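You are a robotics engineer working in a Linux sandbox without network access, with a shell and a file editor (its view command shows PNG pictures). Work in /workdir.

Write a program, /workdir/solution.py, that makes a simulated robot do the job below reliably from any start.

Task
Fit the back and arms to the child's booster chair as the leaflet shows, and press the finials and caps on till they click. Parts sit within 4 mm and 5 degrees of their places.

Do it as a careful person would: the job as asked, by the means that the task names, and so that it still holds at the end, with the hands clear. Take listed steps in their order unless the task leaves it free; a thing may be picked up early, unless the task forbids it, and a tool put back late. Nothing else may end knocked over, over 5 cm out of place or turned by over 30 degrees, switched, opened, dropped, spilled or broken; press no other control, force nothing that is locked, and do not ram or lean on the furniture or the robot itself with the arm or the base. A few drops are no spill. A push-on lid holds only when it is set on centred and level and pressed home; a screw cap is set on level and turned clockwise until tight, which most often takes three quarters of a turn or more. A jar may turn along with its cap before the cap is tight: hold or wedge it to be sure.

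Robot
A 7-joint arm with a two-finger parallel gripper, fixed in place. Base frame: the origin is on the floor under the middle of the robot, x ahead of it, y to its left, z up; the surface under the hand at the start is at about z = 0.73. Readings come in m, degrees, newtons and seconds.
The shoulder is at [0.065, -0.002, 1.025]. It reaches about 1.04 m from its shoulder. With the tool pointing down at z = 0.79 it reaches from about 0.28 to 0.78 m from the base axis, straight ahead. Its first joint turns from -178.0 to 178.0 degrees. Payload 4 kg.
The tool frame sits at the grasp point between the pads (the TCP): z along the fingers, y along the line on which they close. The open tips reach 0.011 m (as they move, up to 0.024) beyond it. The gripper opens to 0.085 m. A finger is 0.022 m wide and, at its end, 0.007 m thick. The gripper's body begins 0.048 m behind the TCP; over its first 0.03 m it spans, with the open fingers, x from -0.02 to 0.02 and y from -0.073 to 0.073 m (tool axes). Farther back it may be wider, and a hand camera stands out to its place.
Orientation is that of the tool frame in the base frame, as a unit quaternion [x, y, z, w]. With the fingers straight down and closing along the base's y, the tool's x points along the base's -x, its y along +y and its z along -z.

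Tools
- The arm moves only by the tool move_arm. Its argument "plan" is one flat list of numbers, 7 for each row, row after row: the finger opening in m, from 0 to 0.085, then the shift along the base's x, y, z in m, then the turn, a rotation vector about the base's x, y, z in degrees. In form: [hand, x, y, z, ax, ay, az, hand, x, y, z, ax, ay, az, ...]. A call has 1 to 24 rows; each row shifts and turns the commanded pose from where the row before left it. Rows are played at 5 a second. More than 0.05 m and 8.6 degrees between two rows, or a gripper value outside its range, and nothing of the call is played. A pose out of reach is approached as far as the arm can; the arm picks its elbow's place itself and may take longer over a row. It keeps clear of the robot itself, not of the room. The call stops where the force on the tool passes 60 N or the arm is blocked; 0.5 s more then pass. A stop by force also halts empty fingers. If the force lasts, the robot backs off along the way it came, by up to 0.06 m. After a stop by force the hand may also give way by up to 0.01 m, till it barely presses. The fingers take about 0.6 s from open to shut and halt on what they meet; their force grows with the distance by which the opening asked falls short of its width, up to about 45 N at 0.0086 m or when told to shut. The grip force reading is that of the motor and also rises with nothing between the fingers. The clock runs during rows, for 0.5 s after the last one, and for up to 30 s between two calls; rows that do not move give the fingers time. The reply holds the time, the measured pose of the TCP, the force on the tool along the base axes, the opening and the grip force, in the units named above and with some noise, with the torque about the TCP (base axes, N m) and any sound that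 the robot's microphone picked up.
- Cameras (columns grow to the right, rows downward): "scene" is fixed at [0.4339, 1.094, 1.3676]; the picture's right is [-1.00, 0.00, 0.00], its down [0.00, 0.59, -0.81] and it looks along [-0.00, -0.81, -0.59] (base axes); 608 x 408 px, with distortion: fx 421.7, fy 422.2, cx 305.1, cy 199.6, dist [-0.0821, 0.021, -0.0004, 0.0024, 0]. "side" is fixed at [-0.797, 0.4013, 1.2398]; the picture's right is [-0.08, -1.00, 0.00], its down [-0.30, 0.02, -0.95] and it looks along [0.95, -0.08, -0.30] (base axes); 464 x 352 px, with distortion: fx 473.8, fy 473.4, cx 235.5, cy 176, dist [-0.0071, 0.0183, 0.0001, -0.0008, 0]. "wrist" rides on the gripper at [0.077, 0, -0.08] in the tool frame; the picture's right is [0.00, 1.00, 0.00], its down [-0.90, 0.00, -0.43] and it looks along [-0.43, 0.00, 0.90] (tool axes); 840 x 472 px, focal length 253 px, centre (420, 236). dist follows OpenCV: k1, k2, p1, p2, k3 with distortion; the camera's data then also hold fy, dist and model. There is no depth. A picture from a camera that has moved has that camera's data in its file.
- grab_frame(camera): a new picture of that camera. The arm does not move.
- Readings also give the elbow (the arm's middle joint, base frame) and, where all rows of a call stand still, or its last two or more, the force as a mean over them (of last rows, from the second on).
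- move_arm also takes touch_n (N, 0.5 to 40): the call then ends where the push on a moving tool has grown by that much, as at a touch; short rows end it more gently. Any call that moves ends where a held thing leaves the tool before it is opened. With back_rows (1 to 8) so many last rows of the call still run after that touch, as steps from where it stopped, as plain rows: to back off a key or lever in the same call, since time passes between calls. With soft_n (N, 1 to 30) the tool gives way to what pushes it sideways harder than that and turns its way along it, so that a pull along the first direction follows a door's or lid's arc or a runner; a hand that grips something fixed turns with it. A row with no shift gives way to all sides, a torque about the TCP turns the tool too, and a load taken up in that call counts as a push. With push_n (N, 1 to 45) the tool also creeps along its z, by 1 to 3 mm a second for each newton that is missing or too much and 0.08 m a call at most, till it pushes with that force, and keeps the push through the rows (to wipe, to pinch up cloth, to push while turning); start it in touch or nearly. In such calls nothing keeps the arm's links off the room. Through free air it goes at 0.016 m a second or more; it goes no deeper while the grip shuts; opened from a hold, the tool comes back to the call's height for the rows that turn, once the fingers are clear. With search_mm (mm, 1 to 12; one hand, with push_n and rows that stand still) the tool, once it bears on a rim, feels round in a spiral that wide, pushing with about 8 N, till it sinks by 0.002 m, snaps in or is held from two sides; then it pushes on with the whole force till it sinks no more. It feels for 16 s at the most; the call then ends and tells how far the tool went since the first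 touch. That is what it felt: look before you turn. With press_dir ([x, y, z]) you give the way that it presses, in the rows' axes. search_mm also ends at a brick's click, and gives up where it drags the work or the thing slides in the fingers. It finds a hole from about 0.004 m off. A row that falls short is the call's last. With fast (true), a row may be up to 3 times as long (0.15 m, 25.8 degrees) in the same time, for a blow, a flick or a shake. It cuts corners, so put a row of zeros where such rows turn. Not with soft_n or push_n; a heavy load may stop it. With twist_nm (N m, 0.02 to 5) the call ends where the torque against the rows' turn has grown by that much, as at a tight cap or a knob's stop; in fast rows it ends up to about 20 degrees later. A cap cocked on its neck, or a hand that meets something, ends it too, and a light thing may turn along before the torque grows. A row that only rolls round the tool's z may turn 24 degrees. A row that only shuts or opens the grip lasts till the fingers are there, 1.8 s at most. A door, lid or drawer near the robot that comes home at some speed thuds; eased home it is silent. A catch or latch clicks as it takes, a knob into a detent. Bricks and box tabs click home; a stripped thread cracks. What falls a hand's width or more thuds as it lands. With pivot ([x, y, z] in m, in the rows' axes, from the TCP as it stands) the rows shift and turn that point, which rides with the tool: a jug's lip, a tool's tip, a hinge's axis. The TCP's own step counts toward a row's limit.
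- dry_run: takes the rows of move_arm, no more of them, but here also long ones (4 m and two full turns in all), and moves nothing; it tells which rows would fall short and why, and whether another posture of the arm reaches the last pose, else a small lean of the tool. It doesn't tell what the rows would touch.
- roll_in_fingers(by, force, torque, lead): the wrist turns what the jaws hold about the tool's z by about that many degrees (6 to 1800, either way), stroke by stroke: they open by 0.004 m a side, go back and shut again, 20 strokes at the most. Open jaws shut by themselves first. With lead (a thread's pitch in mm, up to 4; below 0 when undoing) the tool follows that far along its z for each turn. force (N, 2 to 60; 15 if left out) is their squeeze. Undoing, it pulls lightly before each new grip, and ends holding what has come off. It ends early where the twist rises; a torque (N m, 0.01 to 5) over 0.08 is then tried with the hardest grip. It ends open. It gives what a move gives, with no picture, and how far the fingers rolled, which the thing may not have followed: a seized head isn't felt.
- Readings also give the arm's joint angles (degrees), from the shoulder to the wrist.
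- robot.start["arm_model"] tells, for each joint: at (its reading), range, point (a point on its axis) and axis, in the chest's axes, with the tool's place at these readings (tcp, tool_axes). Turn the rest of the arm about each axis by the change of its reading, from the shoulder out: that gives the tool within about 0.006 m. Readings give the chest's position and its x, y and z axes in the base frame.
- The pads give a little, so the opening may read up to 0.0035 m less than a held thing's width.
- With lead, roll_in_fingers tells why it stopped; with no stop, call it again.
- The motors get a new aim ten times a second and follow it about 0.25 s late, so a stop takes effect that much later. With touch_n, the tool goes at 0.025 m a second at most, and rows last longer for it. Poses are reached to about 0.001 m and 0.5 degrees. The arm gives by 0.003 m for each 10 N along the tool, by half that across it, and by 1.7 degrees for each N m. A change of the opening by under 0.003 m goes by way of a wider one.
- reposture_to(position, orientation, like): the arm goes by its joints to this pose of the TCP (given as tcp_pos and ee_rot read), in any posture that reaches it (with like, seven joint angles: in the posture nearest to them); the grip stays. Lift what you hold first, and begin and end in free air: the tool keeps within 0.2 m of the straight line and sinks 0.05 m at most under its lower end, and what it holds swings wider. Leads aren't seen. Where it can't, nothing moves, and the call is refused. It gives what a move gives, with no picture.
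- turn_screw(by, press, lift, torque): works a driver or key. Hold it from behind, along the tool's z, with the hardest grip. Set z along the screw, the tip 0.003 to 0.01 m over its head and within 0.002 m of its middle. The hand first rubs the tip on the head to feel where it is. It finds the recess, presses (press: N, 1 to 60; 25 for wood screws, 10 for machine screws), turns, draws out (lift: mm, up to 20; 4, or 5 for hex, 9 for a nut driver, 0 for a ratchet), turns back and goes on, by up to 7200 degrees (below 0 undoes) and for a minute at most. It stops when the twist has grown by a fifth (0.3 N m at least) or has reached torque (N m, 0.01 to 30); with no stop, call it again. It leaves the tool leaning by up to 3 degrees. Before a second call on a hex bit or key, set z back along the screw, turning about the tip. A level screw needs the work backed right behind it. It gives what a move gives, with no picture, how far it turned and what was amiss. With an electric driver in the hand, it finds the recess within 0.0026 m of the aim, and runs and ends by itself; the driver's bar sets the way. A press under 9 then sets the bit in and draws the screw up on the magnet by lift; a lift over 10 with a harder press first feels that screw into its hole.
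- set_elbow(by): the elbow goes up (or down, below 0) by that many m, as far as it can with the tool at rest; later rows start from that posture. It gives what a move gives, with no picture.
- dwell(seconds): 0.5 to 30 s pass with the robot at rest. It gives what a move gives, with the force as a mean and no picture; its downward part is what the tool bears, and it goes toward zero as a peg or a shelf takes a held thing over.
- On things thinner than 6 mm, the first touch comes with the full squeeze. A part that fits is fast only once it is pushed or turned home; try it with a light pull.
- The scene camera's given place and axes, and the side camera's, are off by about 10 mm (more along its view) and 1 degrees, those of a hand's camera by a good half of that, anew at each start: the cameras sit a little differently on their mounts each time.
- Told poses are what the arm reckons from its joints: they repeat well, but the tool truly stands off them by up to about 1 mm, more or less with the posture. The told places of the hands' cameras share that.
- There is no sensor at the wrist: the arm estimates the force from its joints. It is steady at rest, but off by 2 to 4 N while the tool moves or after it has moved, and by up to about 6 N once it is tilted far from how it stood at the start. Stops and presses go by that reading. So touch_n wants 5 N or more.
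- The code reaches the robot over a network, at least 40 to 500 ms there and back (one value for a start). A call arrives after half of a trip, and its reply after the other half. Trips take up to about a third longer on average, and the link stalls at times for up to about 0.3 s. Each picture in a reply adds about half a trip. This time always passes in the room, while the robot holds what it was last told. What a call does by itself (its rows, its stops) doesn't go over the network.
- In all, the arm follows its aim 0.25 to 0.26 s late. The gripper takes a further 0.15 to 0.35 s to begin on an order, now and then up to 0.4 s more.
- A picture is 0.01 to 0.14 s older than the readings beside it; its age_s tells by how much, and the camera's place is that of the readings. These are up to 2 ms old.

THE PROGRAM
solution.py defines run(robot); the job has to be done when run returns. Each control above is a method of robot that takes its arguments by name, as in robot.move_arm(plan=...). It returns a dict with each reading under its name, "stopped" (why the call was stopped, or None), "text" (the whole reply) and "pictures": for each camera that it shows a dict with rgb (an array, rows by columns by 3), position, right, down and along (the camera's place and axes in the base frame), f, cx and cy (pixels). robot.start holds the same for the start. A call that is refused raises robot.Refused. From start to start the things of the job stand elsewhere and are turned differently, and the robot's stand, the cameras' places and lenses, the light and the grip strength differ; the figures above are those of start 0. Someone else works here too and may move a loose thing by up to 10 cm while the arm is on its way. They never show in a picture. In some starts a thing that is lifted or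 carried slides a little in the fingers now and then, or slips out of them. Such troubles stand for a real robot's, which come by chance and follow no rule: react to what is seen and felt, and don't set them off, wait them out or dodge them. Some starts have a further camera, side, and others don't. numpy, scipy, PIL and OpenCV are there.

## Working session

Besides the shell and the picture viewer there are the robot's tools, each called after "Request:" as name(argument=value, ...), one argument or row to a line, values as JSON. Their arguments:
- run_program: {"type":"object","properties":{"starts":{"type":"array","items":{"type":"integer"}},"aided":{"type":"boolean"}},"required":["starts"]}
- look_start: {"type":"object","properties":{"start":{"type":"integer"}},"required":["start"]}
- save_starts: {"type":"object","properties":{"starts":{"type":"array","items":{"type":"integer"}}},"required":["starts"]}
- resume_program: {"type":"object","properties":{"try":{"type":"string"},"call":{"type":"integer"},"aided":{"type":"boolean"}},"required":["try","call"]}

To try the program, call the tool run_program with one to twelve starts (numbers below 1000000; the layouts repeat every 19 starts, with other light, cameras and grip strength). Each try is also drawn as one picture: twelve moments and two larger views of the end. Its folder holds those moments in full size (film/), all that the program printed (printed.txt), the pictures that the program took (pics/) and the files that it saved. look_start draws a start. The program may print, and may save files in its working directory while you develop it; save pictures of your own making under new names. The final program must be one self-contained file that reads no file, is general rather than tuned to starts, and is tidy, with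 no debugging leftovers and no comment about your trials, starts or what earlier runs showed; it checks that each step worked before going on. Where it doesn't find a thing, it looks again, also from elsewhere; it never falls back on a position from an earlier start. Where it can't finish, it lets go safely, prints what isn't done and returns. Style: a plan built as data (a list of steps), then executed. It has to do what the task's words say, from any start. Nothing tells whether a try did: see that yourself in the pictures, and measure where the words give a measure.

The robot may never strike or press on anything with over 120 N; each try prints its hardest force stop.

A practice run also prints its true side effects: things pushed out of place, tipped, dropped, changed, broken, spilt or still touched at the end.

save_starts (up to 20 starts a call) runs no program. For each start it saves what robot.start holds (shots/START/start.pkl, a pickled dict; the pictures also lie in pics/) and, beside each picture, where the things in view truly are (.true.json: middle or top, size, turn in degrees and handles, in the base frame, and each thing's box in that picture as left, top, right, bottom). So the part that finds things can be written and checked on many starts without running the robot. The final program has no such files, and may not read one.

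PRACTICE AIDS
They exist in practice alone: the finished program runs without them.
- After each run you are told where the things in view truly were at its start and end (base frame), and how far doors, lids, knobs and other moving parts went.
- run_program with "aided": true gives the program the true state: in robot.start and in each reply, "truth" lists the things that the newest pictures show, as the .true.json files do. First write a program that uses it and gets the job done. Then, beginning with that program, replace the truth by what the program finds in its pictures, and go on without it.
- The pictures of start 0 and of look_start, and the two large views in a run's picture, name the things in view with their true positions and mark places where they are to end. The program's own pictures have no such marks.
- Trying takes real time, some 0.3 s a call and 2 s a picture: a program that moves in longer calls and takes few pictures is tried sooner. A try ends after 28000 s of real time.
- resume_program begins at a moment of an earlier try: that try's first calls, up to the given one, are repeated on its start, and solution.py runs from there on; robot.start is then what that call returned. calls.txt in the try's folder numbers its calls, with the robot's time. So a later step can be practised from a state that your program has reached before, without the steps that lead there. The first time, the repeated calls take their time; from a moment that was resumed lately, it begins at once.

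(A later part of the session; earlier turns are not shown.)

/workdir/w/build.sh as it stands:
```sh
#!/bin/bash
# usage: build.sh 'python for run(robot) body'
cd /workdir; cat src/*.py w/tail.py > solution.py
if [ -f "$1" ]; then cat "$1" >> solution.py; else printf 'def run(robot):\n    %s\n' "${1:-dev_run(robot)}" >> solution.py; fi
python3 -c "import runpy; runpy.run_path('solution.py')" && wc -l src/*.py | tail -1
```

```bash
cd /workdir; cat src/h_job.py
```

```text
# --------------------------------------------------------------------------- the work

# Where the pads meet a part, and how far it may be off along and about the tool's axes there.
PADS = np.array([0, 0, 0.017])
PEG_PLAY = np.array([0.001, 0.001, 0.0004, 1.2, 2.5, 1.0])
BAR_PLAY = np.array([0.0003, 0.0007, 0.0004, 0.5, 1.5, 0.7])
KNOB_PLAY = np.array([0.0007, 0.001, 0.001, 0, 0, 0])
FOOT_PLAY = np.array([0, 0, 0, 0, 2.0, 0])
SWINGS = (2.5, 5, 8, 11, 14, 17, 21, 25, 30)

# How high a peg is over its place when its foot bears on the rim of the hole.
ON_RIM = 0.0185

# Places to look from, as polar poses with the bearing counted from the seat's.
OVERVIEW = [(-20, 0.41, 1.08, 0, 15, 0), (-17, 0.55, 1.08, 0, 30, 0), (20, 0.55, 1.08, 0, 30, 0), (22, 0.41, 1.08, 0, 15, 0)]
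LOOKOUTS = [OVERVIEW + [(0, 0.6, 1.05, -70, 0, 0)],
            [(side, 0.45, 1.03, 0, 0, 0) for side in (50, 25, 0, -20, -38)],
            [(side, 0.7, 1.06, 0, 25, 0) for side in (-22, -8, 8, 24, 40)]]

# Where to try next after a miss: offsets toward the camera and across (m).
PECKS = np.array([(0, 0), (0, 0), (1.5, 0), (-1.5, 0), (0, 1.5), (0, -1.5), (3, 0), (-3, 0),
                  (2, 2), (-2, -2), (2, -2), (-2, 2)]) * MM


class Fitter:
    def __init__(self, robot):
        self.robot, self.arm, self.world = robot, Arm(robot), World()
        self.kin, self.planner = self.arm.kin, Planner(self.world, self.arm.kin)
        self.hold = self.origin = None

    @property
    def held(self):
        return next(iter(self.world.guests(self.arm)), None)

    def body(self):
        """The hand and what it holds, as balls in the tool's axes."""
        held = self.held
        return np.vstack([hand_balls(self.arm.gap)] + ([held.place.carry(held.kind.balls)] if held else []))

    def look(self, at_held=False):
        """A picture from the hand; the next move starts from where the hand truly is."""
        arm = self.arm
        arm.aim = arm.pose
        return View(arm.picture(), self.world.mount, arm.pose.carry(hand_balls(arm.gap) if at_held else self.body()))

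    def travel(self, goal, opening=None):
        arm, held = self.arm, self.held
        arm.raise_elbow()
        opening = arm.opening if opening is None else opening
        body = self.body() if held else np.vstack([self.body(), hand_balls(opening)])
        rows = Route(self.world, self.kin, arm.aim, goal, body, [held]).rows
        arm.opening = opening
        arm.move(*rows)

    # ---- finding things

    def survey(self):
        """Finds the seat, the table round it and all the parts."""
        arm, world, kin = self.arm, self.world, self.kin
        world.forget()
        views = [View(picture, body=arm.pose.carry(self.body()) if name == "wrist" else None)
                 for name, picture in self.robot.start["pictures"].items()]
        found = []
        for view in views:
            chart = Chart([view], kin.shoulder, 0.95, 0.008)
            found += chart.search(*SEAT.rests[0][:2], SEAT_TOP, abs(apart(chart.xy, kin.shoulder) - 0.65) < 0.3, 1)
        seat = max(found, key=lambda f: f[0])[1].p
        out, radius = kin.outward(seat), min(apart(seat, kin.shoulder) - 0.03, 0.61)
        arm.face(out)
        views = []
        arm.opening = 0.0
        for side, *polar in OVERVIEW + [(0, radius, 1.01, -70, 0, 0)]:
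            arm.move(kin.pose([out + side, *polar]))
            views.append(self.look())
        if not (world.find_seat(Chart(views[1:3], seat, 0.2, 0.005)) and world.calibrate(views)):
            raise Trouble("the seat was not found")
        if not world.find_rack(Chart(views, world.seat.pose.p, 0.52, 0.004)):
            raise Trouble("the rack was not found")
        world.ground = Ground(views, world.things, kin.shoulder)
        self.travel(kin.pose([out, radius + 0.03, 0.91, 60, 0, 0]), 0.085)
        views.append(self.look())
        world.calibrate(views)
        world.take_stock(views)
        world.ground = Ground(views, world.things, kin.shoulder)
        if world.missing():
            self.search(LOOKOUTS[1:])
        world.tidy = False

    def views_from(self, poses):
        """Pictures from those of the poses that the hand can get to."""
        views = []
        for pose in poses:
            if self.kin.slack(pose) > 0 and self.world.clearance(pose.carry(self.body()), [self.held]) > 0.015:
                with suppress(NoWay):
                    self.travel(pose, 0.0)
                    views.append(self.look())
        return views

    def look_closely(self, thing):
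        """Finds the thing anew in views from all sides, or drops it from the list; gives those views."""
        world, thing.unsure = self.world, False
        views = self.views_from(self.planner.viewpoints(thing.middle))
        if len(views) > 1:
            world.things.remove(thing)
            found = world.find_fallen(thing.kind, views, thing.middle, 0.14, 0.55)
            if found:
                thing.put(found.pose, found.host)
            (world.things if found else world.mirages).append(thing)
        return views

    def search(self, lookouts=LOOKOUTS):
        """Looks over the table again, from more places for as long as a part is missing."""
        world, views = self.world, []
        for polars in lookouts:
            out = self.kin.outward(world.seat.pose.p)
            views = views[-7:] + self.views_from(self.kin.pose(np.add(polars, [out, 0, 0, 0, 0, 0])))
            if views:
                world.take_stock(views)
            for thing in world.spare():
                if thing.unsure:
                    views += self.look_closely(thing)[::2]
            if not world.missing():
                return

    def check(self, host, view, least=0.15, ignoring=()):
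        """Puts the place of the seat or the rack right; gives its pose as this view has it."""
        fit = self.world.fit_host(host, [view], SETTLED, ignoring=ignoring)
        if fit.support < least * (1 if host.kind is SEAT else 0.7):
            raise Trouble(f"the {host.kind.name} is not where it was")
        host.put(Pose.flat(at_height(fit.pose.p, host.pose.p[2]), fit.pose.yaw))
        return fit.pose

    # ---- taking and setting down

    def approach(self, thing, grasp, opening):
        """Brings the open hand over the thing, looks where it is now and comes down to the grasp."""
        arm, world = self.arm, self.world
        tool = thing.pose * grasp
        over = max(thing.bounds()[1][2], SEAT_TOP + 0.012) + 0.012 + fingertip(opening) - tool.p[2]
        self.travel(tool.raised(over), opening)
        view = self.look()
        if thing.host:
            self.check(thing.host, view, 0.3)
        fit = world.fit(thing, [view])
        if fit.support < 0.4 and not thing.host:
            raise Trouble(f"the {thing.kind.name} is not where it was")
        thing.put(fit.pose, thing.host)
        tool = fit.pose * grasp
        arm.move(tool.raised(over - 0.004), step=0.01)
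        if arm.feel(tool, newtons=9.0, step=0.005) and arm.pose.p[2] > tool.p[2] + 0.003:
            raise Trouble(f"the hand met something on its way to the {thing.kind.name}")

    def take(self, choice):
        arm, thing = self.arm, choice.thing
        if thing is self.held:
            return
        thing.unsure = True
        self.approach(thing, choice.grasp, choice.grip.opening)
        arm.grip(0.0)
        if abs(arm.gap - choice.grip.width) > 0.0035:
            raise Trouble(f"the {thing.kind.name} is not between the fingers")
        aimed, self.origin = thing.pose * choice.grasp, Choice(0, thing, thing.pose, host=thing.host)
        off = np.r_[arm.pose.local(aimed.p), turn_between(arm.pose.R, aimed.R) @ arm.pose.R] * [1, 0, 1, 0, 1, 0]
        thing.put(arm.pose.nudged(off) * choice.hold.inverse(), arm)
        self.hold, arm.held_by, thing.unsure, self.world.mirages = thing.place, choice.grip, False, []
        arm.move(arm.aim.raised(0.04), step=0.014)
        if abs(arm.gap - choice.grip.width) > 0.0035:
            arm.feel(arm.aim.raised(-0.04))
            arm.grip(choice.grip.opening)
            raise Trouble(f"the {thing.kind.name} slid in the fingers")

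    def let_go(self, pose, host):
        """Opens the fingers and lifts the hand clear of the part, which is then at this pose."""
        arm, held = self.arm, self.held
        held.put(pose, host)
        arm.grip(arm.gap + 0.018)
        arm.rise(max(held.bounds()[1][2] + 0.008 + fingertip(arm.opening) - arm.aim.p[2], 0.03))

    def set_down(self, choice):
        """Sets the held part down on the table, or into a place on its host."""
        thing, host = self.held, choice.host
        tool = choice.target * thing.place.inverse()
        self.travel(tool.raised(thing.kind.stages[0] if host else 0.03))
        if host:
            place, clicks = host.pose.inverse() * choice.target, self.arm.clicks
            self.lower(host, place)
            self.press(host, place, clicks)
        else:
            self.arm.feel(tool.raised(-0.003))
            self.let_go(choice.target, None)

    def pull(self, choice):
        """Draws a thing over the table with two fingers hooked behind it."""
        arm, thing = self.arm, choice.thing
        shift = choice.target.p - thing.pose.p
        self.approach(thing, choice.grasp, HOOK_OPENING)
        start, slack = arm.aim, 0.008 * unit(shift)
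        hooked = start.shifted(slack - 0.006 * UP * (choice.grasp.p[2] > 0))
        arm.feel(hooked, hooked.shifted(shift), newtons=35.0, step=0.005)
        thing.put(thing.pose.shifted((arm.pose.p - hooked.p) * [1, 1, 0]))
        arm.feel(Pose(at_height(arm.aim.p - slack, start.p[2] + 0.006), start.R), newtons=30.0)
        arm.rise(0.045)
        self.search()

    def rearrange(self, thing, target, ghosts=()):
        """Moves a part to where it is handier for its way to the target, and clear of the ghosts; False if it can't."""
        picks, shoulder = self.planner.picks(thing, rough=True), self.kin.shoulder
        with self.world.imagining(list(ghosts)):
            choice = self.planner.parking(thing, picks, target)
        if choice.cost < np.inf:
            self.take(choice)
            self.set_down(choice)
        elif self.held:
            self.set_down(self.origin)
        elif (choice := self.planner.pulling(thing, 0.1)).cost < np.inf:
            self.pull(choice)
        else:
            return apart(thing.pose.p, shoulder) > apart(self.world.seat.pose.p, shoulder) + 0.1 and self.draw_seat(0.06)
        return True

    def draw_seat(self, length):
        """Pulls the seat nearer by up to this length, after clearing its way; False if there is no room for that."""
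        world, seat = self.world, self.world.seat
        for _ in range(8):
            choice = self.planner.pulling(seat, length)
            if choice.cost == np.inf:
                return False
            ghosts = [Thing(SEAT, Pose(p, seat.pose.R)) for p in np.linspace(seat.pose.p, choice.target.p, 3)[1:]]
            ghosts += [Thing(kind, choice.target * place) for kind, place in CHAIR if kind not in KNOBS]
            for thing in world.spare():
                gaps = [(host.distance(thing.balls[:, :3]) - thing.balls[:, 3]).min() for host in (seat, *ghosts[:2])]
                if thing.host is None and min(gaps[1:]) < min(gaps[0] - 0.002, 0.015):
                    if not self.rearrange(thing, choice.target * next(at for kind, at in CHAIR if kind is thing.kind), ghosts):
                        return False
                    break
            else:
                self.pull(choice)
                return True
        return False

    def draw_seat_near(self):
        for _ in range(4):
            length = self.planner.too_far()
            if not length or not self.draw_seat(length + 0.015):
                return

    def lay_out(self):
        """Moves the parts that the hand could not get at once the chair has grown beside them."""
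        world, seat = self.world, self.world.seat
        for _ in range(10):
            for thing in [t for t in world.spare() if t.host is None]:
                first = [kind for kind, _ in CHAIR].index(thing.kind)
                ghosts = [Thing(kind, seat.pose * place) for kind, place in CHAIR[:first + thing.kind.round + 1]
                          if kind is not thing.kind]
                with world.imagining(ghosts):
                    handy = any(costs.min() < 9 for _, costs, *_ in self.planner.picks(thing, rough=True))
                if not handy and self.rearrange(thing, seat.pose * CHAIR[first][1], ghosts):
                    break
            else:
                return

    # ---- fitting

    def tool_for(self, pose):
        """The tool pose that brings the held part to this pose; a round one keeps its spin and a slight lean."""
        held = self.held
        now = self.arm.aim * held.place
        if held.kind.round:
            foot = held.kind.solids[0].z[0] * UP
            R = now.R if now.lean < 1.5 else turn_onto(now.R[:, 2], pose.R[:, 2]) @ now.R
            pose = Pose(pose(foot) - R @ foot, R)
        return pose * held.place.inverse()

    def check_held(self, view, floor, widest, slides):
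        """Puts right how the part sits in the fingers: it may have swung by up to widest, or slid down by one of the slides."""
        held, kind, tool = self.held, self.held.kind, self.arm.pose
        play = PEG_PLAY if kind in PEGS else KNOB_PLAY if kind in KNOBS else BAR_PLAY
        pads, hiders, swung = tool * Pose(PADS), self.world.hiders(held), turn_between(self.hold.R, held.place.R)[1]

        def rated(slide, swing):
            guess = (tool * self.hold.turned(turn([0, swung + swing, 0]), PADS)).raised(-slide)
            fit = Fit(kind.in_hand, guess, [view], np.maximum(play, [0, 0, 0.0025 * bool(slide), 0, 0, 0]), 0.003, hiders, floor,
                      frame=pads, shade=1.0 if kind in PEGS else 0.5)
            return (fit.support - 0.35) * fit.count - 7 * bool(slide) - 3 * bool(swing) - abs(swing) / 5, fit, slide

        swings = [side * swing for swing in SWINGS for side in (1, -1) if swing <= widest and kind not in KNOBS]
        _, fit, slide = max([rated(slide, 0) for slide in (0, *slides)] + [rated(0, swing) for swing in swings], key=lambda f: f[0])
        if fit.support > 0.25:
            held.put(fit.pose, self.arm)
            self.hold = held.place if slide else self.hold
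        if kind in PEGS and held.pose.p[2] > floor + 0.02:
            held.put(Fit(Outline(Foot(kind.solids[0])), held.pose, [view], FOOT_PLAY, 0.004, hiders, frame=pads).pose, self.arm)
        return fit

    def sight(self, host, place, widest, slides=(), least=0.15):
        """Looks at the host and the held part; gives the part's target and how high its highest end is over it."""
        view, held = self.look(at_held=True), self.held
        target = self.check(host, view, least) * place
        self.check_held(view, target.p[2] + 0.002, widest, slides)
        points = held.kind.balls[:, :3]
        return target, (held.pose(points) - target(points))[:, 2].max()

    def lower(self, host, place):
        """Brings the held part down into its place on the host, lining it up stage by stage."""
        arm, held, peg = self.arm, self.held, self.held.kind in PEGS
        stages, stage, lowest, pecks = [*held.kind.stages, -0.006, -0.02], 0, len(held.kind.stages) - 1, list(PECKS)
        clicks, (target, lift) = arm.clicks, self.sight(host, place, 8, (0.009, 0.015) if peg else (0.005,), 0.3)
        while pecks:
            aside = turn([0, 0, bearing(arm.aim.R[:, 1]) + 90]) @ [*pecks[0], 0]
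            over, under = (self.tool_for(target.shifted(aside).raised(height)) for height in stages[stage:stage + 2])
            touched = arm.feel(over, over, under, newtons=9.0, step=0.003) or arm.pose.p[2] > under.p[2] + 0.003
            if arm.clicks > clicks and held.kind in KNOBS:
                return
            slid = held.pose.p[2] - target.p[2] - ON_RIM
            if touched and peg and slid > 0.004:
                held.put(held.pose.raised(-slid), arm)
                self.hold, stage = held.place, lowest
            target, lift = self.sight(host, place, 8 if peg and (touched or stage < lowest) else 30)
            if touched and lift < (0.012 if peg else 0.005):
                return
            if not touched and stage <= lowest and lift < stages[stage + 1] + 0.005:
                stage += 1
                continue
            stage, pecks = min(stage, lowest), pecks[1:]
            lifted = [held.pose.raised(0.003)] * peg + [target.raised(lift + 0.003), target.raised(max(stages[stage], lift + 0.003))]
            arm.feel(*map(self.tool_for, lifted), newtons=15.0)
            target, lift = self.sight(host, place, 8)
        arm.feel(self.tool_for(target.raised(stages[0])), newtons=15.0)
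        raise Trouble(f"the {held.kind.name} does not go into its place")

    def press(self, host, place, clicks):
        """Presses the held part home and lets go; a knob that has not clicked by then is pressed with the shut fingers."""
        arm, thing = self.arm, self.held
        for newtons in (10.0, 18.0):
            arm.feel(arm.aim.raised(-0.006), newtons=newtons, step=0.002)
            if thing.kind not in KNOBS or arm.clicks > clicks:
                return self.let_go(host.pose * place, host)
        self.let_go(host.pose * place, host)
        self.push_home(thing)

    def push_home(self, thing):
        """Presses a part that sits at its place with the shut fingers."""
        arm, tool, clicks = self.arm, self.planner.pressing(thing), self.arm.clicks
        thing.unsure = True
        self.travel(tool.raised(0.025), 0.0)
        arm.feel(tool.raised(-0.025), newtons=35.0 if thing.kind in KNOBS else 12.0)
        arm.rise(tool.p[2] + 0.03 - arm.aim.p[2])
        if thing.kind in KNOBS and arm.clicks == clicks and arm.clicks <= sum(t.fitted for t in self.world.things if t.kind in KNOBS):
            raise Trouble(f"the {thing.kind.name} did not click")

    def sits(self, thing, views):
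        """Whether the views show the part within the allowed bounds of its place on the seat."""
        seat = self.world.fit_host(self.world.seat, views, SETTLED, ignoring=[thing]).pose
        fit, target = self.world.fit(thing, views, SEATED if len(views) == 1 else FALLEN, 0.004, 0.5), seat * thing.place
        return fit.support > 0.4 and norm(fit.pose(thing.kind.middle) - target(thing.kind.middle)) < 0.004 and fit.pose.lean < 4

    def verify(self, thing):
        """Checks that the part sits in its place, from more sides if one look leaves that open."""
        views, thing.unsure = [self.look()], True
        self.check(self.world.seat, views[0], ignoring=[thing])
        if not (self.sits(thing, views) or self.sits(thing, views + self.views_from(self.planner.viewpoints(thing.middle)[:4]))):
            raise Trouble(f"the {thing.kind.name} does not sit in its place")
        thing.fitted, thing.unsure = True, False

    def fetch(self, kind, place):
        """Takes a part of this kind so that it can be brought to its place; one that is out of the rack goes first."""
        world, planner = self.world, self.planner
        for limit in range(20, 80, 10):
            target, spare = world.seat.pose * place, sorted(world.spare(kind), key=lambda t: apart(t.middle, self.kin.shoulder))
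            for things in ([self.held], ) if self.held else ([t for t in spare if t.host is not world.rack], spare):
                choice = cheapest(planner.direct(thing, target) for thing in things)
                if choice.cost < limit:
                    self.take(choice)
                    return choice._replace(host=world.seat)
                if things and not self.held and (length := planner.too_far()) and self.draw_seat(length + 0.015):
                    break
                if any(self.rearrange(thing, target) for thing in things):
                    break
            else:
                break
        raise Trouble(f"there is no way to bring the {kind.name} to its place" if spare else f"no {kind.name} was found")

    def fit(self, kind, place):
        """Fits a part of this kind at its place on the seat."""
        seat = self.world.seat
        thing = self.world.standing_at(seat.pose * place)
        if thing and thing.kind is kind and thing.host is seat:
            thing.put(seat.pose * place, seat)
            self.push_home(thing)
        else:
            choice = self.fetch(kind, place)
            thing = choice.thing
            self.set_down(choice)
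        self.verify(thing)

    def finish(self):
        """Lifts the hand clear and checks all parts once more."""
        world = self.world
        views = self.views_from(self.kin.pose(np.add(OVERVIEW[::-1], [self.kin.outward(world.seat.pose.p), 0, 0, 0, 0, 0])))
        for thing in world.guests(world.seat):
            fit = world.fit(thing, views, SEATED, 0.004, 0.5)
            if fit.support < 0.2 and fit.count > 60:
                print(f"The {thing.kind.name} at {thing.place.p[0] / MM:.0f} mm is not clearly seen in its place.")

    # ---- after trouble

    def back_off(self):
        """Lifts the hand out of the work; unless it still holds a part, it opens first."""
        arm, held = self.arm, self.held
        if not arm.held_by:
            arm.grip(arm.opening or min(arm.gap + 0.018, 0.085))
        if held and not arm.held_by:
            self.world.lost_at, held.unsure = held.middle, True
            held.put(self.origin.target, self.origin.host)
        rises = [rise for rise in (0.0, 0.03, 0.06, 0.09) if not rise or self.kin.slack(arm.aim.raised(rise)) > 0]
        arm.rise(rises[-1])

    def recover(self):
        self.back_off()
        if not self.world.tidy:
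            self.search()

    def give_up(self):
        """Puts a held part back and lifts the hand."""
        with suppress(Trouble):
            self.back_off()
            if self.held:
                self.set_down(self.origin._replace(host=None))


Step = namedtuple("Step", "words action arguments", defaults=[()])
PLAN = [Step("find the parts", Fitter.survey),
        Step("draw the seat within reach", Fitter.draw_seat_near),
        Step("lay the parts out within reach", Fitter.lay_out),
        *[Step(f"fit the {kind.name} at {place.p[0] / MM:.0f} mm", Fitter.fit, (kind, place)) for kind, place in CHAIR],
        Step("look the chair over", Fitter.finish)]
TRIES = 6


def attempt(fitter, step):
    """Carries out a step, taking stock anew after each failure; False if it can't be done."""
    for count in range(TRIES):
        try:
            fitter.planner.unrest = 2.0 * min(count, 3)
            if count:
                fitter.recover()
            step.action(fitter, *step.arguments)
            return True
        except (Trouble, fitter.robot.Refused) as trouble:
            print(f"Trying to {step.words}: {trouble}.")
    return False


def run(robot):
    fitter = Fitter(robot)
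    for done, step in enumerate(PLAN):
        if not attempt(fitter, step):
            fitter.give_up()
            print("Not done:", "; ".join(left.words for left in PLAN[done:]))
            return
    print("The chair is put together.")
```

```bash
cd /workdir; cat w/tail.py w/lib.py w/stat.py w/stuck.py w/ed.py
```

```text
# ======================= DEV TAIL (not part of the final program) =======================
import pickle, time as _time, traceback, os
np.set_printoptions(suppress=True, linewidth=200)
KINDS = {k.name: k for k in list(globals().values()) if isinstance(k, Kind)}
class Dev:
    calls = 0; pics = []; states = []; f = None; job = None; t = 0.0
def dlog(*a):
    print(f"[{Dev.calls:3d} {Dev.t:5.1f}]", *a, file=Dev.f, flush=True)
def mm(v): return np.round(np.asarray(v) * 1000, 1)
def dpose(a, b):
    """b relative to a, in a's axes: mm and degrees"""
    return np.r_[mm(a.local(b.p)), np.round(turn_between(a.R, b.R) @ a.R, 1)]
def snapshot(job):
    w = job.world; T = w.things
    host = lambda t: None if t.host is None else 'arm' if t.host is job.arm else T.index(t.host)
    d = dict(kin=job.kin.__dict__, mount=w.mount, aim=(job.arm.aim.p, job.arm.aim.R), opening=job.arm.opening, call=Dev.calls,
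             tool=(job.arm.pose.p, job.arm.pose.R), gap=job.arm.gap, grip=job.arm.held_by and job.held.kind.grips.index(job.arm.held_by), clicks=job.arm.clicks,
             origin=job.origin and (job.origin.target.p, job.origin.target.R, job.origin.host and T.index(job.origin.host)), hold=job.hold and (job.hold.p, job.hold.R),
             things=[(t.kind.name, t.place.p, t.place.R, host(t), {k: v for k, v in t.__dict__.items() if isinstance(v, (bool, int, float, str))}) for t in T])
    return d
def restore(job, d, ground):
    w = job.world; w.mount = d['mount']; w.things[:] = [Thing(KINDS[n], Pose(p, R)) for n, p, R, h, x in d['things']]
    for t, (n, p, R, h, x) in zip(w.things, d['things']):
        t.host = None if h is None else job.arm if h == 'arm' else w.things[h]; t.__dict__.update(x)
    w.seat = next(iter(w.all(SEAT)), None); w.rack = next(iter(w.all(RACK)), None)
    job.arm.held_by = job.held and job.held.kind.grips[d.get("grip") or 0]; job.hold = Pose(*d['hold']) if d.get('hold') else job.held and job.held.place
    w.tidy = False; job.arm.clicks = d.get('clicks', 0)
    if d.get('origin'): p, R, h = d['origin']; job.origin = Choice(0, job.held, Pose(p, R), host=None if h is None else w.things[h])
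    if ground:
        G = w.ground = Ground.__new__(Ground); G.wall, G.edge, G.clutter, c = ground; G.chart = Chart([], c + 0.7, 0.7, 0.004)
    job.arm.aim = Pose(*d['aim']); job.arm.opening = d['opening']
def dump():
    G = Dev.job.world.ground
    pickle.dump(dict(pics=Dev.pics, states=Dev.states, ground=G and (G.wall, G.edge, G.clutter, G.chart.corner)), open('dev.pkl', 'wb'))
class Spy:
    def __init__(s, robot): s.r = robot; s.start = robot.start; s.Refused = robot.Refused
    def __getattr__(s, name):
        def call(**k):
            Dev.calls += 1
            r = getattr(s.r, name)(**k); Dev.t = r.get('time', Dev.t)
            if name == 'grab_frame':
                Dev.pics.append(dict(cam={a: b for a, b in r['pictures'][k['camera']].items() if a != 'rgb'}, camera=k['camera'], state=snapshot(Dev.job),
                                     png=cv2.imencode('.png', np.asarray(r['pictures'][k['camera']]['rgb']))[1], truth=r.get('truth'),
                                     tool=(r.get('tcp_pos'), r.get('ee_rot'), r.get('finger_gap'))))
                dlog('PIC', len(Dev.pics) - 1, k['camera'])
            else:
                ex = [l.replace('the force on the tool changed by as much as was asked', 'TOUCH')[:140] for l in r['text'].splitlines() if not l.startswith(('time', 'tcp', 'ee_', 'force', 'wrist_t', 'finger', 'joint', 'elbow', 'chest', 'mean'))]
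                o = {a: b for a, b in k.items() if a not in ('plan', 'position', 'orientation', 'like')}
                P = Pose(r['tcp_pos'], Rotation.from_quat(r['ee_rot']).as_matrix())
                dlog(' ', name[:4], len(k.get('plan', [])) // 7, o or '', np.round(Dev.job.kin.polar(P), 4)[1:3], np.round(Dev.job.kin.polar(P)[[0, 3, 4, 5]]).astype(int), 'F', r['force'], 'T', r['wrist_torque'], 'gap', mm(r['finger_gap']), *ex)
            return r
        return call
_Fit = Fit.__init__
def _fit(self, kind, guess, views, *a, **k):
    _Fit(self, kind, guess, views, *a, **k)
    if Dev.f and len(views) == 1 and Dev.job.world.ground and not Dev.quiet and not k.get('frame'):
        dlog('    fit', getattr(kind, 'name', 'chair'), 'held' if k.get('frame') else '', f"sup {self.support:.2f} n {self.count}", dpose(guess, self.pose), f"lean {self.pose.lean:.1f}")
Fit.__init__ = _fit; Dev.quiet = False
NAMES = {'back post': 'back post', 'arm post': 'arm post', 'spindle': 'spindle', 'armrest': 'chair armrest', 'crest rail': 'rail', 'finial': 'finial', 'cap': 'cap'}
def describe(t, short=0):
    c = t.pose((t.kind.balls[:, :3].min(0) + t.kind.balls[:, :3].max(0)) / 2); T = [u for p in Dev.pics[-1:] for u in p['truth'] or [] if NAMES[t.kind.name] in u['name']]
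    u = min(T, key=lambda u: norm(u['centre'] - c), default=None); true = f"e{norm(u['centre'] - c) * 1000:.0f} t{u['tilt']}" if u else ''
    return true if short else f"{t.kind.name} {np.round(c, 3)} lean {t.pose.lean:.0f} {t.host and t.host.kind.name} TRUE {true}"
def _hush(cls, name):
    f = getattr(cls, name)
    def g(*a, **k):
        was, Dev.quiet = Dev.quiet, True
        try: r = f(*a, **k)
        finally: Dev.quiet = was
        if not was: dlog('   ', name, r if not isinstance(r, Thing) else describe(r))
        if name == 'find_fallen': dlog('       ', a[1].name, *[f"{f.support:.2f}/{f.count} l{f.pose.lean:.0f} {describe(Thing(t.kind, f.pose, t.host), 1)} |" for t, f in sorted(a[0].debug, key=lambda x: -(x[1].support - 0.55) * x[1].count)[:4]])
        return r
    setattr(cls, name, g)
for _n in ('find_loose', 'find_rack', 'find_seat', 'find_fallen'): _hush(World, _n)
_ch = Fitter.check_held
def _check_held(self, *a, **k):
    t = self.held; before = t.pose; fit = _ch(self, *a, **k); pads = self.arm.pose.nudged([0, 0, 0.014, 0, 0, 0]); g = before.local(pads.p)
    dlog('    held', t.kind.name, f"sup {fit.support:.2f} ends {fit.ends:.2f} n {fit.count} pads", mm((t.pose(g) - pads.p) @ pads.R), 'origin', mm((t.pose.p - before.p) @ pads.R), np.round(turn_between(before.R, t.pose.R) @ pads.R, 1), f"lean {t.pose.lean:.1f} z {t.pose.p[2]:.4f}")
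    T = Dev.pics[-1]['truth']
    if T and (S := [u for u in T if 'seat' in u['name']]):
        c = t.pose((t.kind.balls[:, :3].min(0) + t.kind.balls[:, :3].max(0)) / 2); off = self.world.seat.pose.p - 0.017 * UP - S[0]['centre']
        u = min(T, key=lambda u: norm(u['centre'] + off - c)); dlog('       true-held', mm((u['centre'] + off - c) @ pads.R), 'tilt', u['tilt'])
    return fit
Fitter.check_held = _check_held
def _trace(name):
    f = getattr(Fitter, name)
    def g(self, *a, **k):
        show = lambda x: x.name if isinstance(x, Kind) else x.kind.name if isinstance(x, Thing) else f"cost {x.cost:.1f} {x.thing.kind.name} {x.grip and x.thing.kind.grips.index(x.grip)} {x.host and x.host.kind.name}" if isinstance(x, Choice) else '' if isinstance(x, (Pose, View, list)) else x
        Dev.states.append(dict(name=name, step=Dev.step, **snapshot(self)))
        dlog('==', name, f"(state {len(Dev.states) - 1})", *map(show, a))
        try: return f(self, *a, **k)
        except Trouble as e: dlog('!! ', name, e); raise
    setattr(Fitter, name, g)
for _n in ('survey', 'fit', 'take', 'lower', 'press', 'let_go', 'verify', 'pull', 'rearrange', 'search', 'recover', 'finish', 'look_closely', 'push_home', 'give_up', 'draw_seat_near', 'lay_out', 'set_down'):
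    if hasattr(Fitter, _n): _trace(_n)
_play = Arm.play
def _play_dropping(self, rows, **o):
    if Dev.drop is None or not self.held_by: return _play(self, rows, **o)
    if Dev.drop == 99:
        if len(rows) < 5 or o: return _play(self, rows, **o)
        Dev.drop = len(rows) - int(Dev.rng.integers(1, 4))
    if Dev.drop >= len(rows):
        Dev.drop -= len(rows); return _play(self, rows, **o)
    k, Dev.drop = Dev.drop, None; rows = list(rows[:k + 3])
    if len(rows) > 24: _play(self, rows[:10], **o); rows, k = rows[10:], k - 10
    dlog('   FORCED DROP')
    self.reply = self.robot.move_arm(plan=[float(v) for i, r in enumerate(rows) for v in (self.opening if i < k else self.gap + 0.008, *r)] + [self.gap + 0.008] + [0.0] * 6)
    self.aim = self.pose; self.held_by = None
    raise Slipped('forced drop')
Arm.play = _play_dropping; Dev.drop = None
def begin(robot, resume=None):
    Dev.f = open('dev.txt', 'w'); Dev.step = 0
    if resume:
        D = pickle.load(open(f'/workdir/runs/{resume[0]}/dev.pkl', 'rb')); d = D['states'][resume[1]]
        Kinematics.__init__ = lambda s, st: s.__dict__.update(d['kin']); Dev.calls = d['call']; Dev.step = d['step']
    Dev.job = job = Fitter(Spy(robot))
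    if resume: restore(job, d, D['ground'])
    return job
def dev_run(robot, resume=None, last=99, drops=0.0, kinds=None):
    job = begin(robot, resume); rng = np.random.default_rng(int(next(iter(robot.start['pictures'].values()))['rgb'].sum()) % 100000 if robot.start.get('pictures') else 0)
    global TRIES; TRIES = 4
    try:
        if resume and len(resume) > 2: job.recover()
        for Dev.step in range(Dev.step, min(len(PLAN), last + 1)):
            step = PLAN[Dev.step]; Dev.drop = None
            if step.arguments and rng.random() < drops and (kinds is None or step.arguments[0] in kinds): Dev.rng = rng; Dev.drop = 99 if rng.random() < 0.6 else int(rng.integers(1, 14))
            if not attempt(job, step._replace(action=getattr(Fitter, step.action.__name__))):
                job.give_up(); print('GAVE UP at step', Dev.step, Dev.t); break
        else: print('finished', Dev.t)
    except Exception as e:
        dlog(traceback.format_exc()); print('CRASH at step', Dev.step, Dev.t, repr(e))
    finally: dump()
import sys,glob,pickle,json,os,time
sys.path.insert(0,'/workdir/w')
from mont import mont
from truth import truth,start
SRC=sorted(glob.glob('/workdir/src/*.py'))
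import numpy as np; np.set_printoptions(suppress=True,linewidth=170)
for _f in SRC: exec(compile(open(_f).read(),_f,'exec'))
def mkview(l,mount=np.zeros(6)):
    v=View(l['pic'],mount,Pose(l['p'],l['R']).carry(hand_balls(l['gap']))); v.rgb=l['pic']['rgb']; v.name=l['name']; v.gap=l['gap']; return v
def load(f): return pickle.load(open(f,'rb'))
def survey(s,mount=np.zeros(6)):
    D=load(sorted(glob.glob(f'/workdir/runs/0[01][08]_start{s}/log.pkl'))[-1])
    return {l['name']:mkview(l,mount) for l in D['log']},D['start']
SV=[12,13,7,8,9,11,14,15,16,2,5,17]
def tr(s,n): return [t for t in truth(s%19) if n in t['name']]
def draw(view,items,k=3,pad=20,box=None,size=None,mask=True):
    """items: (kind,pose)"""
    E=[]
    for kind,pose in items:
        P,n,t=kind.edges(pose.local(view.pose.p)); E.append(view.pixels(pose(P)))
    E=np.vstack(E); H,W=view.rgb.shape[:2]
    if box is None:
        I=E[(E[:,0]>0)&(E[:,0]<W)&(E[:,1]>0)&(E[:,1]<H)]
        if not len(I): I=np.array([[0,0],[W,H]])
        box=(max(int(I[:,0].min()-pad),0),max(int(I[:,1].min()-pad),0),min(int(I[:,0].max()+pad),W),min(int(I[:,1].max()+pad),H))
    if size: k=min(size[0]/(box[2]-box[0]),size[1]/(box[3]-box[1]))
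    im=view.rgb[box[1]:box[3],box[0]:box[2],::-1].copy()
    if mask: im[view.free[box[1]:box[3],box[0]:box[2]]<0.5,0]|=64
    im=cv2.resize(im,None,fx=k,fy=k,interpolation=cv2.INTER_CUBIC)
    for p in (E-box[:2]+0.5)*k-0.5:
        if abs(p).max()<1e4: cv2.circle(im,(int(p[0]*16),int(p[1]*16)),14,(0,255,0),-1,cv2.LINE_AA,4)
    return im
def world_of(s):
    d=load('/workdir/w/worlds.pkl')[s]; K=Kinematics.__new__(Kinematics); K.__dict__.update(d['K']); W=World(); kinds={k.name:k for k in globals().values() if isinstance(k,Kind)}
    for n,p,R,h in d['things']:
        t=Thing(kinds[n],Pose(p,R),W.rack if h else None); W.things.append(t)
        if n=='seat': W.seat=t
        if n=='rack': W.rack=t
    G=W.ground=Ground.__new__(Ground); G.wall,G.edge,G.clutter,c=d['ground']; G.chart=Chart([],c+0.7,0.7,0.004)
    return W,K
KINDS={k.name:k for k in list(globals().values()) if isinstance(k,Kind)}
class FakeArm(Arm):
    pose=gap=None
    def __init__(s): pass
def dev(run):
    f=glob.glob(f'/workdir/runs/{run}/dev.pkl'); assert len(f)==1,f
    return load(f[0])
def devworld(D,d):
    W=World(); W.mount=d['mount']; A=FakeArm(); A.pose=Pose(*d['tool']); A.gap=d['gap']; W.arm=A
    W.things=[Thing(KINDS[n],Pose(p,R)) for n,p,R,h,x in d['things']]
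    for t,(n,p,R,h,x) in zip(W.things,d['things']): t.host=None if h is None else A if h=='arm' else W.things[h]; t.__dict__.update(x)
    W.seat=next(iter(W.all(SEAT)),None); W.rack=next(iter(W.all(RACK)),None); W.held=next(iter(W.guests(A)),None)
    if D['ground']:
        G=W.ground=Ground.__new__(Ground); G.wall,G.edge,G.clutter,c=D['ground']; G.chart=Chart([],c+0.7,0.7,0.004)
    W.tidy=False; A.held_by=W.held and W.held.kind.grips[d.get('grip') or 0]
    W.kin=Kinematics.__new__(Kinematics); W.kin.__dict__.update(d['kin'])
    return W
def devview(D,i,mount=None):
    P=D['pics'][i]; pic=dict(P['cam'],rgb=cv2.imdecode(P['png'],1)); W=devworld(D,P['state'])
    if P['tool'][0] is not None: W.arm.pose=Pose(P['tool'][0],Rotation.from_quat(P['tool'][1]).as_matrix())
    v=View(pic,W.mount if mount is None else mount,W.arm.pose.carry(hand_balls(W.arm.gap))) if P['camera']=='wrist' else View(pic)
    v.rgb=pic['rgb']; return v,W
import sys,glob,re
for d in sorted(glob.glob(f'/workdir/runs/{sys.argv[1]}_*')):
    L=open(d+'/dev.txt').read().splitlines()
    c=lambda s: sum(s in l for l in L)
    print(d.split('/')[-1], 'take',c('== take'),'lower',c('== lower'),'rearr',c('== rearrange'),'pull',c('== pull'),'search',c('== search'),'close',c('== look_closely'),'push',c('== push_home'),'drop',c('FORCED'),'pics',c(' PIC '),'|',L[-1][:11])
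    for i,l in enumerate(L):
        if '!! ' in l and '!! ' not in L[i-1]: print('    ',l[:130])
from lib import *
from maps import wmap
def state(run):
    D=dev(run); d=[s for s in D['states'] if s['name']=='rearrange'][-1]; return devworld(D,d)
def fallen(W): return [t for t in W.spare() if t.pose.lean>10 and t.kind in PEGS]
if __name__=='__main__':
  ims=[]
  for run in sys.argv[1:]:
    W=state(run); P=Planner(W,W.kin); ims.append(wmap(W,W.kin,S=330,title=run))
    for t in fallen(W):
        f=lambda: [(t.kind.grips.index(g),round(float(c.min()),1)) for g,c,*_ in P.picks(t,True)]
        a=f(); T=W.things; W.things=[u for u in T if u is t or u.fitted or not u.kind.grips]; b=f(); W.things=T
        w=W.ground.wall; W.ground.wall=w+0.05; c=f(); W.ground.wall=w
        print(run,t.kind.name,W.kin.polar(Pose(t.middle,DOWN))[:3].round(3),'lean',round(t.pose.lean),'now',a,'no spare',b,'no wall',c)
  cv2.imwrite('a.png',np.hstack(ims))
def sub(f,a,b,n=1):
    f='/workdir/'+f; s=open(f).read(); assert s.count(a)>=1,(f,a); open(f,'w').write(s.replace(a,b) if n==0 else s.replace(a,b,n))
def cut(f,a,b,new):
    f='/workdir/'+f; s=open(f).read(); i=s.index(a); j=s.index(b,i) if b else len(s); open(f,'w').write(s[:i]+new+s[j:])
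A,B,C,D,E,F,G,H=['src/'+n+'.py' for n in 'a_core b_shapes c_parts d_view e_arm f_world g_plan h_job'.split()]
```

```bash
cd /workdir; w/build.sh 'dev_run(robot)'
```

```text
 1883 total
```

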